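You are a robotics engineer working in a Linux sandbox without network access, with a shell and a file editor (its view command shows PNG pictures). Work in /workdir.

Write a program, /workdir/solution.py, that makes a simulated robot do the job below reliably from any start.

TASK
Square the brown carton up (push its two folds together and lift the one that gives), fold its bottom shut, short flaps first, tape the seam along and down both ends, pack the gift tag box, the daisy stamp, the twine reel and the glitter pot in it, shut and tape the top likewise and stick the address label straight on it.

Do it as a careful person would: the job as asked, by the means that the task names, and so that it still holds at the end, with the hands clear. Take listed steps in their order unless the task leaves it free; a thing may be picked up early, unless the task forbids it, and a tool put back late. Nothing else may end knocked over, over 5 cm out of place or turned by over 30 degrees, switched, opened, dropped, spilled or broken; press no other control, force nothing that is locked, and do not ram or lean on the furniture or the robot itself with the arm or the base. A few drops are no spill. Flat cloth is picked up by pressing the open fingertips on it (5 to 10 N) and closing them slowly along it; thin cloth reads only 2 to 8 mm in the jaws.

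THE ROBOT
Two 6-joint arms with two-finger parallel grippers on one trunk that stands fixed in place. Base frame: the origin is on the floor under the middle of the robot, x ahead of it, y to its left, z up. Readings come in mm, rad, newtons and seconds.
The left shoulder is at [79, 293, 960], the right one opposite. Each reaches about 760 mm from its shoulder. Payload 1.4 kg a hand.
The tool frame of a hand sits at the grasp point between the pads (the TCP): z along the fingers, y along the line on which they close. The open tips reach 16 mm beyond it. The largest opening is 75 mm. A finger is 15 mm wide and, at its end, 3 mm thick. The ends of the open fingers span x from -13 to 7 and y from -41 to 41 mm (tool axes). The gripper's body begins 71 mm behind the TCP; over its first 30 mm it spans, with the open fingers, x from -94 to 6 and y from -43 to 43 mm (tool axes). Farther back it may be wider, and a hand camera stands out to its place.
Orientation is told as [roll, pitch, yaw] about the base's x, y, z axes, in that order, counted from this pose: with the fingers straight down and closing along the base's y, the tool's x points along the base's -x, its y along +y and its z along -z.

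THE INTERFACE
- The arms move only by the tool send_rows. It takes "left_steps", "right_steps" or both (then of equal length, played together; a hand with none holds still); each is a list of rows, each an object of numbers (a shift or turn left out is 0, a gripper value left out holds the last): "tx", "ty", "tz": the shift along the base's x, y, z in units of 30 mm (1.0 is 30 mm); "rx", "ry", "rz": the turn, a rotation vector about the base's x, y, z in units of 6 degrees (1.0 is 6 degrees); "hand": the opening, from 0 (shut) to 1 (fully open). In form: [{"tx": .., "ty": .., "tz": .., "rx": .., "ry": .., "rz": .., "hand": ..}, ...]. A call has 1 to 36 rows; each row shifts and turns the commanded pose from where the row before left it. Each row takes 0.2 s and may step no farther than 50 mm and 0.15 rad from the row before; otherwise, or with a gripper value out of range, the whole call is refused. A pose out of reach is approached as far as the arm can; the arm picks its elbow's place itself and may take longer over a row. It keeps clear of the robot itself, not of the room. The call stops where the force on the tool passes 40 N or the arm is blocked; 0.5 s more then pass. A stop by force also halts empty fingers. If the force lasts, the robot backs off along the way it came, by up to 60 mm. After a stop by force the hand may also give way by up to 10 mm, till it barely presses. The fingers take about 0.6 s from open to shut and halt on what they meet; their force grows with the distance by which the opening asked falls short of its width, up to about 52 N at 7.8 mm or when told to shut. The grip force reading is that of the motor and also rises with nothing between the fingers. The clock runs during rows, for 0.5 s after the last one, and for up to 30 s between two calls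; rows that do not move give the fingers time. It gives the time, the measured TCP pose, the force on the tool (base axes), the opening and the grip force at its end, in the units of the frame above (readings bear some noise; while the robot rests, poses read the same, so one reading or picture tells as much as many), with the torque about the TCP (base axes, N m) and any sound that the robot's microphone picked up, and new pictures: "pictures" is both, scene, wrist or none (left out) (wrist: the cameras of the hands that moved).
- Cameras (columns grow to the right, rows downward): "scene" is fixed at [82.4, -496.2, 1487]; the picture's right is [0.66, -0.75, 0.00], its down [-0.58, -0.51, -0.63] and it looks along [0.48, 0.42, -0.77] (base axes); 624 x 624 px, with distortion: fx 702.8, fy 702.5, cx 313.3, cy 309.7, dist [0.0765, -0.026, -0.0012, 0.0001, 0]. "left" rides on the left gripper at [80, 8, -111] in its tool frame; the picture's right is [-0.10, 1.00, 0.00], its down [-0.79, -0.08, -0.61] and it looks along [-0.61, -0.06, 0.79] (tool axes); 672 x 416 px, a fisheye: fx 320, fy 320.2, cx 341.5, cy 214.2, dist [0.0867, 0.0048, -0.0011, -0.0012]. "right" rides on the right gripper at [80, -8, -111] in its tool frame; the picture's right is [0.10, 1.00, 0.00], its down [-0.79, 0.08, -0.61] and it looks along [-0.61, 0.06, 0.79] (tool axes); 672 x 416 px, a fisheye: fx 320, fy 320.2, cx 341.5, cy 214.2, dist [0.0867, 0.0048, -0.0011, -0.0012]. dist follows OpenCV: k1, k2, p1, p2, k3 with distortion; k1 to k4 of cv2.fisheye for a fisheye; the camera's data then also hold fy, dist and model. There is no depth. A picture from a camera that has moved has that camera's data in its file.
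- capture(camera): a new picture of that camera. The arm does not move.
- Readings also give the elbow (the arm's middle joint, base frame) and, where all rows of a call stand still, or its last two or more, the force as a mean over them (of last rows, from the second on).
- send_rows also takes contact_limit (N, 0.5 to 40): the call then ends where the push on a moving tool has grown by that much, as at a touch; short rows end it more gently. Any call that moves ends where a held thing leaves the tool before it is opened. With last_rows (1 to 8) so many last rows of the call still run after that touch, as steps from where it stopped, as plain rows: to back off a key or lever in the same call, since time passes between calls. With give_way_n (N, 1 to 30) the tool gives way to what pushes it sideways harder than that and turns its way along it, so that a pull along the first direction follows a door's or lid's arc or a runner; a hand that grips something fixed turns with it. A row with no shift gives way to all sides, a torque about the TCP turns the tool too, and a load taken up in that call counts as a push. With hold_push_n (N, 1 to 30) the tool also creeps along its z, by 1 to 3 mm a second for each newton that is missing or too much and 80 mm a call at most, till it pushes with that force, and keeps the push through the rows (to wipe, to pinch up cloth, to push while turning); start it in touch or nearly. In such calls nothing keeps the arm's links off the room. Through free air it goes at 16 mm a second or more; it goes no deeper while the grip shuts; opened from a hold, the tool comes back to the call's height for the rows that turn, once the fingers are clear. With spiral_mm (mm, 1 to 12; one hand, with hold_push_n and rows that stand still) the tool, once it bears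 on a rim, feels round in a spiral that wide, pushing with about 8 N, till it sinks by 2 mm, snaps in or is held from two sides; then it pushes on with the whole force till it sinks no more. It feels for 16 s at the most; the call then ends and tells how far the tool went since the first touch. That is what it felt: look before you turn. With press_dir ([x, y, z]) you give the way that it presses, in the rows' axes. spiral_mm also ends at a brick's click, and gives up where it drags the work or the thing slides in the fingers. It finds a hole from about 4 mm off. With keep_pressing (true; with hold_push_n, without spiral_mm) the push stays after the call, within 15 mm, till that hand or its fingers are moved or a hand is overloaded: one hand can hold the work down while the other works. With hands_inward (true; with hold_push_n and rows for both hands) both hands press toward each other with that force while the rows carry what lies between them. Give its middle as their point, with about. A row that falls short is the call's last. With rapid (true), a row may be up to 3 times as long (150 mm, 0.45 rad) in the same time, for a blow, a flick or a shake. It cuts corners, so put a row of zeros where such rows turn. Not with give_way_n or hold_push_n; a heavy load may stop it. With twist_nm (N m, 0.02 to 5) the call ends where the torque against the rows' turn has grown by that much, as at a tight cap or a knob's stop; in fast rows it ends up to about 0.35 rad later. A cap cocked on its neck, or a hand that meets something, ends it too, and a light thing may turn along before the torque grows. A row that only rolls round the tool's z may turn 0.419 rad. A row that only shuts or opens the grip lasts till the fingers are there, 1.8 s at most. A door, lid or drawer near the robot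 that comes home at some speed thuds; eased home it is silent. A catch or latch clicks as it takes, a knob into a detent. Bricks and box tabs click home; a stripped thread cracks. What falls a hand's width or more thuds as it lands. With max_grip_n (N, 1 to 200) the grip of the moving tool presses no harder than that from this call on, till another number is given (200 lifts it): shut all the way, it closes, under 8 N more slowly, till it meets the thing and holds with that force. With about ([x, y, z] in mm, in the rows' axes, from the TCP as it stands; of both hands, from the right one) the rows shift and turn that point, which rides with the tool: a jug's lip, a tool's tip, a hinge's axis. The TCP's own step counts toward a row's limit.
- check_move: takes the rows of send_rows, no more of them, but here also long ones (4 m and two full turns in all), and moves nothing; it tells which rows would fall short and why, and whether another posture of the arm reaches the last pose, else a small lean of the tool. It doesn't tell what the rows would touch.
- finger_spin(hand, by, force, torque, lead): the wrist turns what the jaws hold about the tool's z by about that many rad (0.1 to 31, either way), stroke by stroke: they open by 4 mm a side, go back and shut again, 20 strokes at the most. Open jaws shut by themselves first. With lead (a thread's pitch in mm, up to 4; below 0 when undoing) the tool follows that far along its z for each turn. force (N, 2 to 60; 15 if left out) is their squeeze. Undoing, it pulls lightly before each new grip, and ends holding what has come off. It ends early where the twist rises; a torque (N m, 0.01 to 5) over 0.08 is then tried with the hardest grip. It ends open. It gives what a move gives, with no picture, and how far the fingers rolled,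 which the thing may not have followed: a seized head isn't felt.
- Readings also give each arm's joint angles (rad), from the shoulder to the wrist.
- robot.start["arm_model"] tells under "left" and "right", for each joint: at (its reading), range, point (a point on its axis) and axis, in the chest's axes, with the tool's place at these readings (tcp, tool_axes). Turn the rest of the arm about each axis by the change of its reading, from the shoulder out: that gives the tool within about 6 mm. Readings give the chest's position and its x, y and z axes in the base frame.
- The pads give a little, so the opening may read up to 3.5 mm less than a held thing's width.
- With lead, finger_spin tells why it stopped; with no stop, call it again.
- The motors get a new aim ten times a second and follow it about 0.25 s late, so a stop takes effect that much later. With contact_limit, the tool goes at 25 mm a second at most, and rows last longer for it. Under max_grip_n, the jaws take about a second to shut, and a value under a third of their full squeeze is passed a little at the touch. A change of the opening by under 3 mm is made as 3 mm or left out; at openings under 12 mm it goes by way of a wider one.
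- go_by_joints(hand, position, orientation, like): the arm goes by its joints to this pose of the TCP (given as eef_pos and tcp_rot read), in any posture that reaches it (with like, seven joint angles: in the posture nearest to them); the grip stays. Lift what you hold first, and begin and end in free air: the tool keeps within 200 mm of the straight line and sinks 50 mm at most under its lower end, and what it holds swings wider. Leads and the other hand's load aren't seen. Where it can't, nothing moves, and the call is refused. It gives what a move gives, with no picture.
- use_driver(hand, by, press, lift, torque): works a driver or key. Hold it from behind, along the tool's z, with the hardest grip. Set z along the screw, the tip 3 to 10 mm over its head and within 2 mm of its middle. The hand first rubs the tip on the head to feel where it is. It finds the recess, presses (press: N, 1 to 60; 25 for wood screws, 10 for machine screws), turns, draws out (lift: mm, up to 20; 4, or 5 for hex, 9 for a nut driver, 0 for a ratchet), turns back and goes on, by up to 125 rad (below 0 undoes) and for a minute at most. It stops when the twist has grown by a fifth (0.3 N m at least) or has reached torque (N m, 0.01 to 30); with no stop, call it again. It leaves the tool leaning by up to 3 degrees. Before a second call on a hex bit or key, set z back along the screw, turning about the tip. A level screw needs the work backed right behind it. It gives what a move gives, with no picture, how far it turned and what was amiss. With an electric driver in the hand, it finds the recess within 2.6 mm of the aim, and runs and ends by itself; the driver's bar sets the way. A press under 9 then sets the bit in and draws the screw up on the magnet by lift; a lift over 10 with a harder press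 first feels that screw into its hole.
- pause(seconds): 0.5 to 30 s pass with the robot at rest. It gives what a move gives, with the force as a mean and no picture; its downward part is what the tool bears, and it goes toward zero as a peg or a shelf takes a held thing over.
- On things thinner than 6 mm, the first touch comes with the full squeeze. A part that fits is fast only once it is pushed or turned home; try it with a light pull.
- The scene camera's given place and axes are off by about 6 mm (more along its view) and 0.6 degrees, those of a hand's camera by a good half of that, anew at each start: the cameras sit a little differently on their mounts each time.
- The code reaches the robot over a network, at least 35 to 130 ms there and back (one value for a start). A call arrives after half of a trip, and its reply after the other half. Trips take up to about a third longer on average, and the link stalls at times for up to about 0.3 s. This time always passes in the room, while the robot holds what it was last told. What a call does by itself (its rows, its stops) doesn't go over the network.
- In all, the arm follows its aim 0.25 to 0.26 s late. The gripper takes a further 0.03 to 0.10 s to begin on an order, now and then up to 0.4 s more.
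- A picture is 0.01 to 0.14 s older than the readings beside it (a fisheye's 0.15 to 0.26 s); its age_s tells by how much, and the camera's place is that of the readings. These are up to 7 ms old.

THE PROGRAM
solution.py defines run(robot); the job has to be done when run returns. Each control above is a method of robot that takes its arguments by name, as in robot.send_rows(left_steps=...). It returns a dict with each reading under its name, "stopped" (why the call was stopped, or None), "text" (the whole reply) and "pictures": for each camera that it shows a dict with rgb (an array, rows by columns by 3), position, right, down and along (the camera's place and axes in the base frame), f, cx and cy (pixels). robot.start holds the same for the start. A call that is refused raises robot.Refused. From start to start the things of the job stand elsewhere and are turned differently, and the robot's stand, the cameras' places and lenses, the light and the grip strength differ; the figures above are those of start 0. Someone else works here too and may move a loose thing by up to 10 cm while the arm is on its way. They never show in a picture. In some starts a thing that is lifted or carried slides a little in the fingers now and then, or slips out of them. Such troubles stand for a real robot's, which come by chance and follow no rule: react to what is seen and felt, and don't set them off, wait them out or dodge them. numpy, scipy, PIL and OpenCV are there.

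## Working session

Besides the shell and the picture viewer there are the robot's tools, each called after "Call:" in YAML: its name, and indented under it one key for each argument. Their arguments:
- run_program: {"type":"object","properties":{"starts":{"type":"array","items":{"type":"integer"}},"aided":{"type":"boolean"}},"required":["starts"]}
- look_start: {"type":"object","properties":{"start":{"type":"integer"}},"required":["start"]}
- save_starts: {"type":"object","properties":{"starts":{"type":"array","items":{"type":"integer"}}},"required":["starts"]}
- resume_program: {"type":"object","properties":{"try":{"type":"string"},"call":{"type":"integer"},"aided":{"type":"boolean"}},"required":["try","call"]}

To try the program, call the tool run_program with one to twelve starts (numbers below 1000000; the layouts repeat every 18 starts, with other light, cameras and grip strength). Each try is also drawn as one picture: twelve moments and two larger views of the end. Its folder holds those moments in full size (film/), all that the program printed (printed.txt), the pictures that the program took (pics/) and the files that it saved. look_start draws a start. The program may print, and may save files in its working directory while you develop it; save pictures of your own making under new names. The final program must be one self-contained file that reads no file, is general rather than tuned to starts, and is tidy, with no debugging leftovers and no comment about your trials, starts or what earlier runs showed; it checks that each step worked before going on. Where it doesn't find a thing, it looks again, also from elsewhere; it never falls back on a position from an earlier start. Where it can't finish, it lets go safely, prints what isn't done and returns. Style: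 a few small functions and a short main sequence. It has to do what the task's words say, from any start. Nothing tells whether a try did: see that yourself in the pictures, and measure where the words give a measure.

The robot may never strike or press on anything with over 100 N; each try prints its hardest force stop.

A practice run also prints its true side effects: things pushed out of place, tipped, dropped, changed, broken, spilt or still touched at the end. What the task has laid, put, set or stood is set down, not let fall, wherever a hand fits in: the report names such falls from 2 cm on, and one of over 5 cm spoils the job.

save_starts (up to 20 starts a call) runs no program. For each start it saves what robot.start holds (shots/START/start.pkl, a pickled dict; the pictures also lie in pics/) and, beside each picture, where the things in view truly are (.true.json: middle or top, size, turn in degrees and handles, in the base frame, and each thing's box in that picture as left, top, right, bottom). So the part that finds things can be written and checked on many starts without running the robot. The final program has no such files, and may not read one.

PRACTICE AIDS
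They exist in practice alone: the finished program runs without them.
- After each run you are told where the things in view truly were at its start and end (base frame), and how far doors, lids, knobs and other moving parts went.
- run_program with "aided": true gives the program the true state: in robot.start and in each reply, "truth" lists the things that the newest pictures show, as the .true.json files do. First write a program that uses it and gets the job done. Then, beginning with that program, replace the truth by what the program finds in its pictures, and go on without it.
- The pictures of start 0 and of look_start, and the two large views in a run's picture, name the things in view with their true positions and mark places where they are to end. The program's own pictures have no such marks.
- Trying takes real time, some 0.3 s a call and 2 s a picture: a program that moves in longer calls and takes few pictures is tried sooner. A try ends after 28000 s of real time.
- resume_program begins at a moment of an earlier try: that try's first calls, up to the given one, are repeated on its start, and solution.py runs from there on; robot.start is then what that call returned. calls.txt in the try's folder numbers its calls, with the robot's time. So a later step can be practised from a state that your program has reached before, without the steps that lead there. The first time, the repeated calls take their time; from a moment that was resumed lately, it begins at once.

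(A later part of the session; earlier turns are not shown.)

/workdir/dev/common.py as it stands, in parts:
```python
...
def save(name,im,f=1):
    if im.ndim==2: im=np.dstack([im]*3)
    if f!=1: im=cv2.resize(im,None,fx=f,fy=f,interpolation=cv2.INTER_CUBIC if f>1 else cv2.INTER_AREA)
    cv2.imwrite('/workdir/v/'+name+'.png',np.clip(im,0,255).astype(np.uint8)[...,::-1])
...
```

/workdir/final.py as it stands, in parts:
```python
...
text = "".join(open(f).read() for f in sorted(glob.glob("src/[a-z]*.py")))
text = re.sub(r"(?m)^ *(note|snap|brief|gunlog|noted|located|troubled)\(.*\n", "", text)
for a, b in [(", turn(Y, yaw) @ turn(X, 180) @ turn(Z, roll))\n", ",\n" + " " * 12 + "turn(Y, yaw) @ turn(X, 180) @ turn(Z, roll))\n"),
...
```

View /workdir/runs/108_start168/film.png

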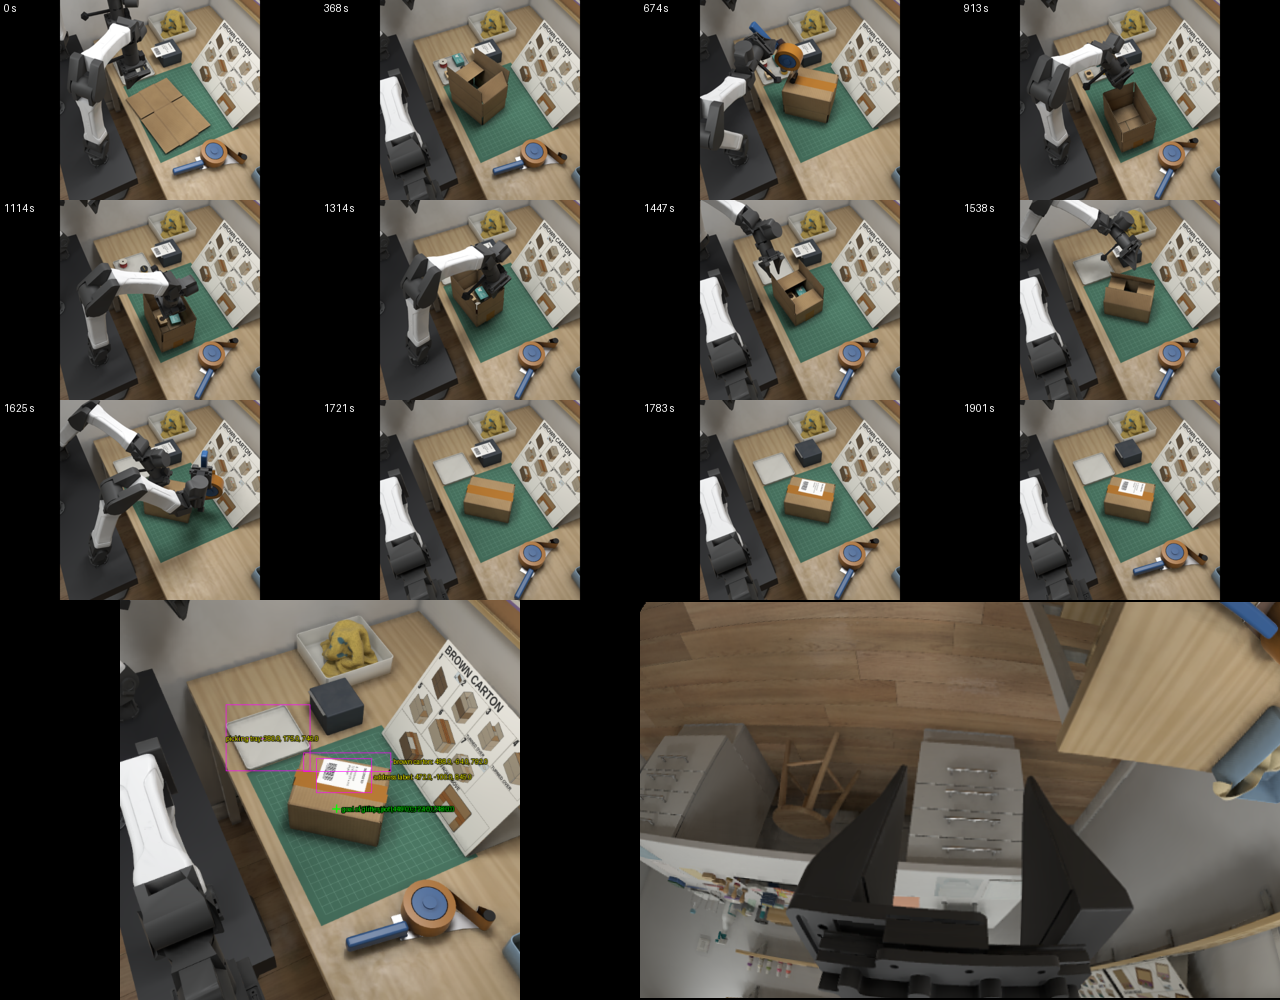

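```bash
cd /workdir && python3 - <<'EOF'
from PIL import Image, ImageDraw
import glob
out=Image.new('RGB',(1800,900),'white')
for k,s in enumerate((162,163,164,165,168,169,170,171)):
    im=Image.open(sorted(glob.glob(f'runs/108_start{s}/film/*'))[-1]).convert('RGB'); w,h=im.size
    c=im.crop((int(w*.25),int(h*.2),int(w*.95),int(h*.9))).resize((450,450)); ImageDraw.Draw(c).text((4,4),str(s),fill='red'); out.paste(c,((k%4)*450,(k//4)*450))
out.save('v/ends108.png')
EOF
sed -n 1,132p src/e_find.py | grep -n "def fit\|def find\|def locate_thing" ; grep -n "^def find(" -B48 -A22 solution.py | cut -c1-190; sed -n '/^def pick(/,/^def pack(/p' solution.py | cut -c1-190;  sed -n '/^def pack(/,/^# ---/p' solution.py | cut -c1-190; ls runs/108_start166/pics | tail -22 | tr '\n' ' '
```

```text
95:def find_leaflet(view, mat):
104:def find(rig, name, arm=None, reach=150):
1046-    return stamps
1047-
1048-
1049-def match(view, name, guess, reach, angles, step, rim=8):
1050-    """The pose near a guess in which a thing fits a picture best, and how well it fits where it is not hidden: 1 is perfect."""
1051-    eye = apply(inv(guess), view.T[:3, 3])
1052-    layers = layers_of(name, view, view.focal[0] / np.linalg.norm(eye))[::-1]
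1053-    level = layers[0][2]
1054-    slices = [[eye[:2] + (outline @ turn(Z, angle)[:2, :2].T - eye[:2]) * ((eye[2] - level) / (eye[2] - np.linspace(bottom, top, 12)))[:, None, None]
1055-               for _, bottom, top, outline in layers] for angle in angles]
1056-    size = int((max(np.abs(part).max() for parts in slices for part in parts) + rim) / step) + 1
1057-    span = step * np.arange(-size - int(reach / step), size + int(reach / step) + 1)
1058-    telling = [k for k, layer in enumerate(layers) if layer[0] is not None]
1059-    charts = np.array([view.rectify((2 * layers[k][0].astype(np.float32) - 1) * view.clear, guess @ pose(level * Z), span, span) for k in telling])
1060-    stamps = np.array([stamps_of([part / step + size for part in parts], 2 * size + 1, int(rim / step)) for parts in slices])[:, telling]
1061-    scores = np.array([sum(cv2.matchTemplate(*pair, cv2.TM_CCORR) for pair in zip(charts, each)) / np.abs(each).sum() for each in stamps])
1062-    scores -= np.abs(angles)[:, None, None] / 3000
1063-    top = np.unravel_index(scores.argmax(), scores.shape)
1064-    nearby = tuple(slice(max(i - 3, 0), i + 4) for i in top)
1065-    k, row, column = np.array(ndimage.center_of_mass(np.maximum(scores[nearby] - scores[top] + 0.02, 0))) + [part.start for part in nearby]
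1066-    products = stamps[top[0]] * charts[:, top[1]:top[1] + 2 * size + 1, top[2]:top[2] + 2 * size + 1]
1067-    shown = np.abs(products[-1]).sum() >= 0.25 * np.abs(stamps[top[0], -1]).sum()
1068-    place = guess @ flat_pose(span[size] + step * column, span[size] + step * row, np.interp(k, range(len(angles)), angles), 0)
1069-    return place, shown * products.sum() / max(np.abs(products).sum(), 0.6 * np.abs(stamps[top[0]]).sum())
1070-
1071-
1072-def spot(view, name, guess, reach=150):
1073-    """Searches a picture for a thing, first widely and then finely. If it fits badly, the picture is tried lighter and darker."""
1074-    widest, fits = {"twine reel": 0, "glitter pot": 0, "gift tag box": 90, "daisy stamp": 90}.get(name, 40), []
1075-    for gain in (1, 1.55, 0.75):
1076-        shown = copy.copy(view)
1077-        shown.tint(gain)
1078-        place, _ = match(shown, name, guess, reach, np.arange(-widest, widest + 1, 5), 2)
1079-        fits.append(match(shown, "label" if name == "feeder" else name, place, 8, np.arange(-6, 7) if widest else [0], 0.8))
1080-        if fits[-1][1] > 0.62:
1081-            break
1082-    return max(fits, key=lambda fit: fit[1])
1083-
1084-
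1085-def find_leaflet(view, mat):
1086-    """The frame of the leaning leaflet, at its lower edge."""
1087-    xs, ys = np.arange(90, 300, 2.0), np.arange(-120, 160, 5.0)
1088-    white = view.rectify(coloured(view, saturations=(0, 0.22), values=(0.4, 1)).astype(np.float32), mat, xs, ys)
1089-    edge = xs[np.argmax(cv2.blur(white, (5, 1)) > 0.7, axis=1)] - 3
1090-    slope, place = stats.siegelslopes(edge, ys)
1091-    return mat @ flat_pose(place, 0, -np.degrees(np.arctan(slope)), 0) @ pose(-10 * X, turn(Y, 42))
1092-
1093-
1094:def find(rig, name, arm=None, reach=150):
1095-    """Looks for a thing near where it was thought to be, with the scene camera or a hand's. Tells whether it was seen."""
1096-    if rig.robot is None:
1097-        return True
1098-    view = rig.look(arm)
1099-    place, score = spot(view, name, rig.places[name], reach)
1100-    seen = score > (0.38 if within(place, rig.places[name], 22, 10) else 0.48 if within(place, rig.places[name], 115, 180) else 0.56)
1101-    if seen:
1102-        rig.places[name] = place
1103-    return seen
1104-
1105-
1106-def reach_for(rig, arm, name, way_to, opening):
1107-    """Brings the open hand over a thing, looks from there and follows it if it has been moved. Returns the way down to it."""
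1108-    rig.grip({arm: opening})
1109-    for again in range(4):
1110-        place = rig.places[name]
1111-        way = way_to(place)
1112-        rig.travel(arm, way[0], within=2)
1113-        high = apply(way[0], (80, 0, -111))[2] > TABLE + 145
1114-        if not (high and find(rig, name, arm, 110) or find(rig, name) or again):
1115-            rig.rest(arm)
1116-            seek(rig, name)
def pick(rig, arm, name, lean):
    way = reach_for(rig, arm, name, lambda place: rig.adopt(arm, *plan_pick(rig, arm, name, place, lean)), wide_open(name))
    rig.move({arm: way[1]}, speed=12, within=1.5)
    rig.grip({arm: 0}, rows=7, max_grip_n=20)
    rig.expect(abs(arm.width + 1 - GOODS[name][0]) < 4, f"the fingers missed the {name}")
    arm.load, arm.grip, arm.taken_at, arm.held = name, inv(rig.places.pop(name)) @ way[1], way[1], vec([*PAD[:2], 14, 30])
    rig.move({arm: way[0]}, speed=12)


def carry(rig, arm, way):
    """Takes the thing in a hand to the start of a way, and down it."""
    rig.travel(arm, way[0], speed=30, within=2)
    for T in way[1:]:
        rig.move({arm: T}, speed=10, within=2)
    rig.expect(abs(arm.width + 1 - GOODS[arm.load][0]) < 4, f"the {arm.load} has slipped")


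def pass_on(rig, arm, name, lean):
    """The hand that gets at a thing best sets it down on the mat where this one can take it with this lean."""
    leans, room = vec(-30, -15, 0, 15, 30, 45), rig.fixtures(*rig.carton.blocks(), but=[name])
    firsts = {each: vec(*[plan_pick(rig, each, name, rig.places[name], slant)[1] for slant in leans]) for each in rig.arms}
    giver = max(rig.arms, key=lambda each: firsts[each].max())
    spots = np.array([rig.mat @ flat_pose(x, y, yaw, 0) for x in range(-165, 61, 25) for y in range(-185, 191, 25) for yaw in range(0, 360, 30)])
    spots = spots[(distances(spots[:, :3, 3] + 15 * Z, rig.fixtures(*rig.carton.blocks(), but=[name, "table"])) > 55)
                  & (np.linalg.norm(spots[:, :3, 3] - giver.base, axis=1) < 680)]
    takes = rate(arm, np.array([grips_on(name, spot, lean)[0] for spot in spots]), room, wide_open(name))
    takes = takes.reshape(-1, 2, 6).max(1).repeat(2, 0).ravel()
    lays = pose(vec(50, 2)[:, None] * Z) @ (spots @ item_grip(name, leans[:, None]))[:, :, None]
    marks = np.minimum(np.minimum(rate(giver, lays.reshape(-1, 2, 4, 4), room, wide_open(name)).reshape(len(leans), -1), takes),
                       firsts[giver][:, None] - np.abs(leans)[:, None] / 100)
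    i, j = np.unravel_index(marks.argmax(), marks.shape)
    way = rig.adopt(giver, 0, marks[i, j], lays[i, j])
    rig.rest(rig.other(giver))
    pick(rig, giver, name, leans[i])
    carry(rig, giver, way)
    set_free(rig, giver, wide_open(name), way[0])


def pack(rig, arm, name):
def pack(rig, arm, name):
    lean, way = plan_stowing(rig, arm, name)
    if plan_pick(rig, arm, name, rig.places[name], lean)[1] < 0.5:
        pass_on(rig, arm, name, lean)
    rig.rest(rig.other(arm))
    pick(rig, arm, name, lean)
    carry(rig, arm, way)
    arm.unload()
    rig.grip({arm: (GOODS[name][0] + 7) / 75}, max_grip_n=200)
    rig.packed[name] = stowed(name)
    rig.go({arm: way[-2::-1]}, speed=12)


# ---------------------------------------------------------------- the label
763_scene.json 763_scene.png 764_scene.json 764_scene.png 769_right.json 769_right.png 770_scene.json 770_scene.png 773_scene.json 773_scene.png 776_left.json 776_left.png 783_scene.json 783_scene.png 786_scene.json 786_scene.png 788_scene.json 788_scene.png 791_scene.json 791_scene.png 804_scene.json 804_scene.png 
```

View /workdir/v/ends108.png

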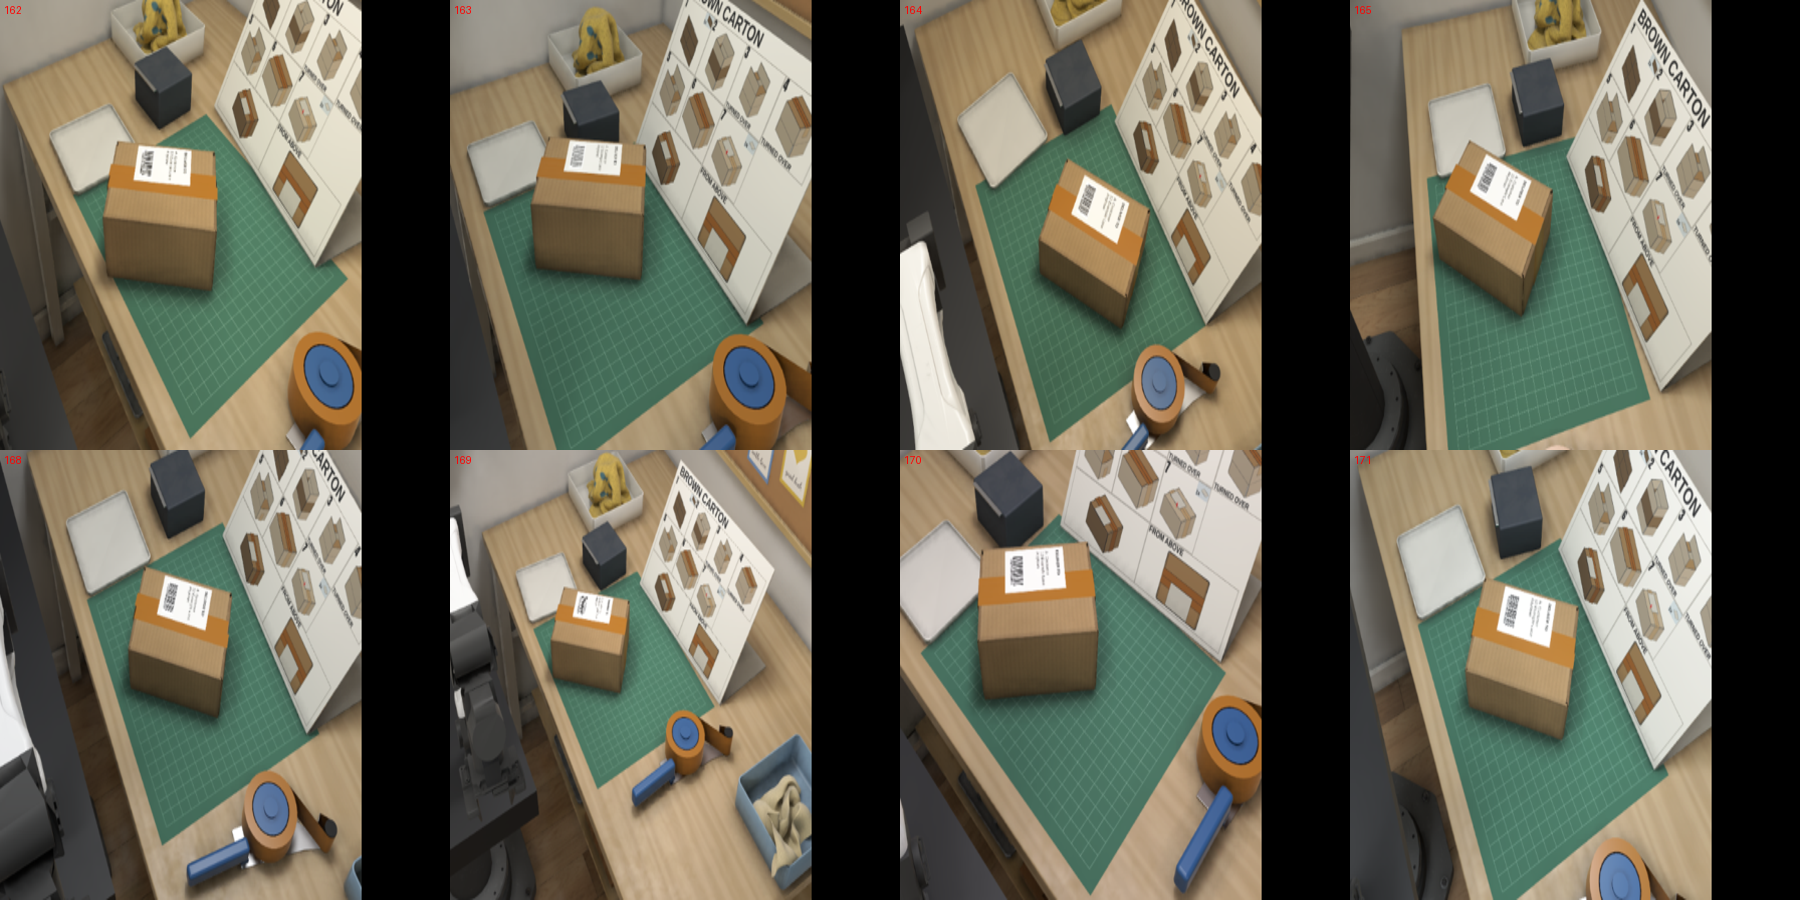

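View /workdir/runs/108_start166/film.png

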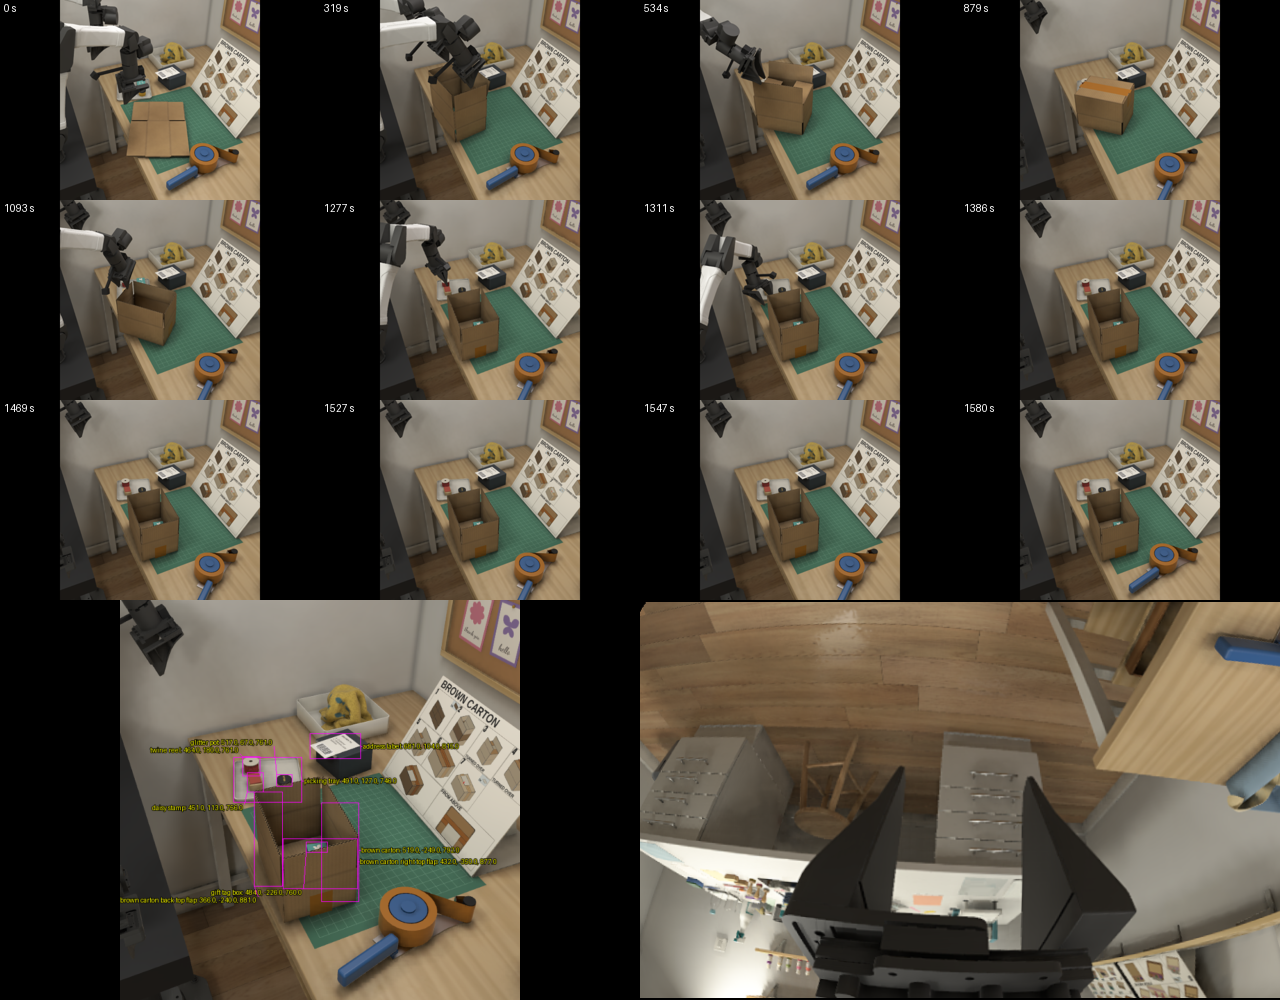

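View /workdir/runs/108_start167/film.png

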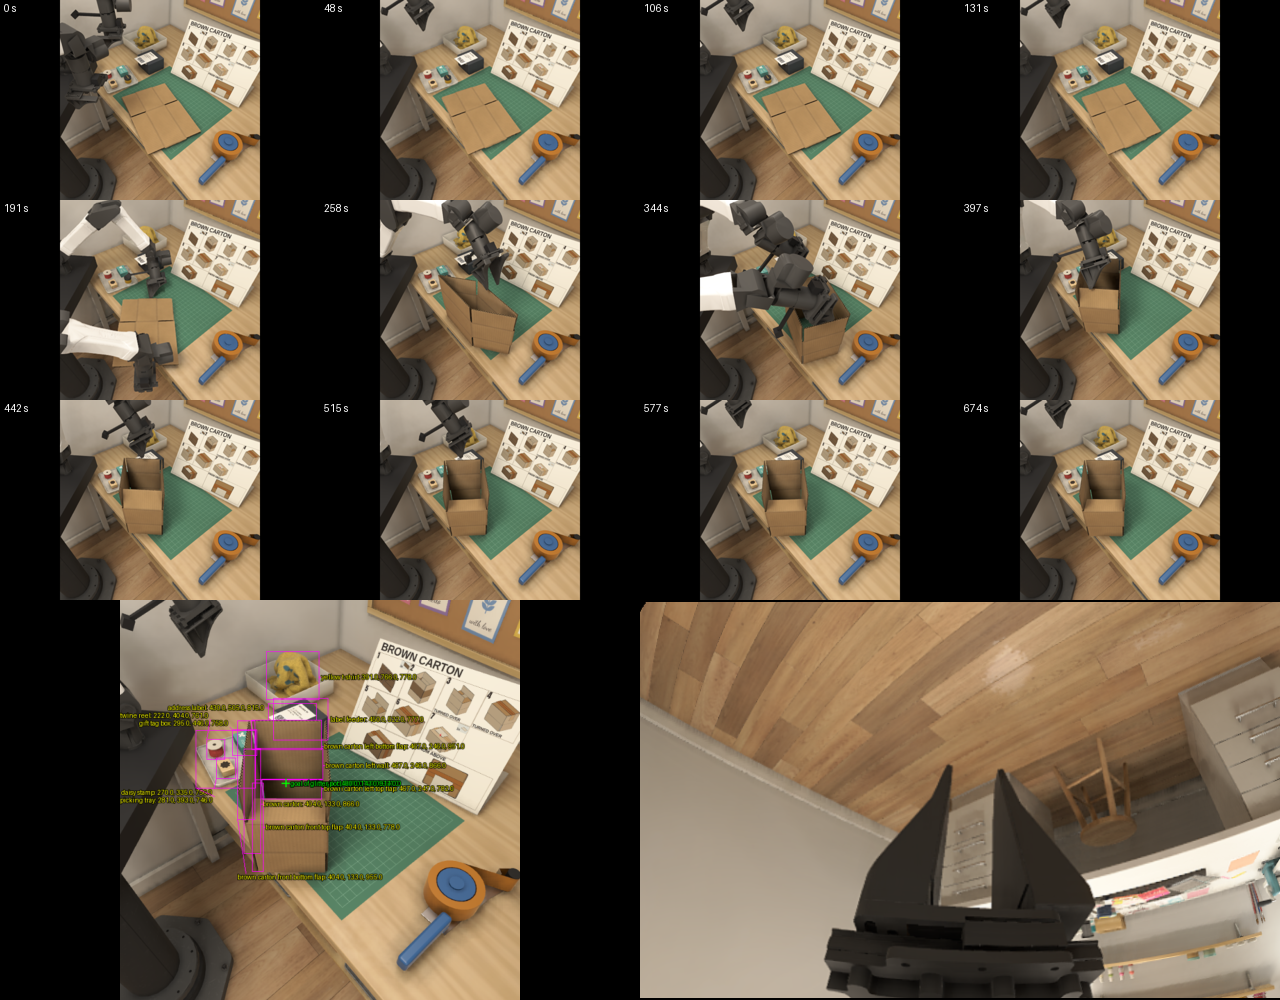

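```bash
cd /workdir && grep -n -i "stop\|left the tool\|thud" runs/108_start168/calls.txt | cut -c1-220 | head; head -3 runs/108_start168/calls.txt | cut -c1-200; cmp solution.py v/final_108.py && echo "solution.py is the file that was tried"
```

```text
1 3.8 s send_rows
2 5.4 s send_rows
3 5.5 s capture
solution.py is the file that was tried
```

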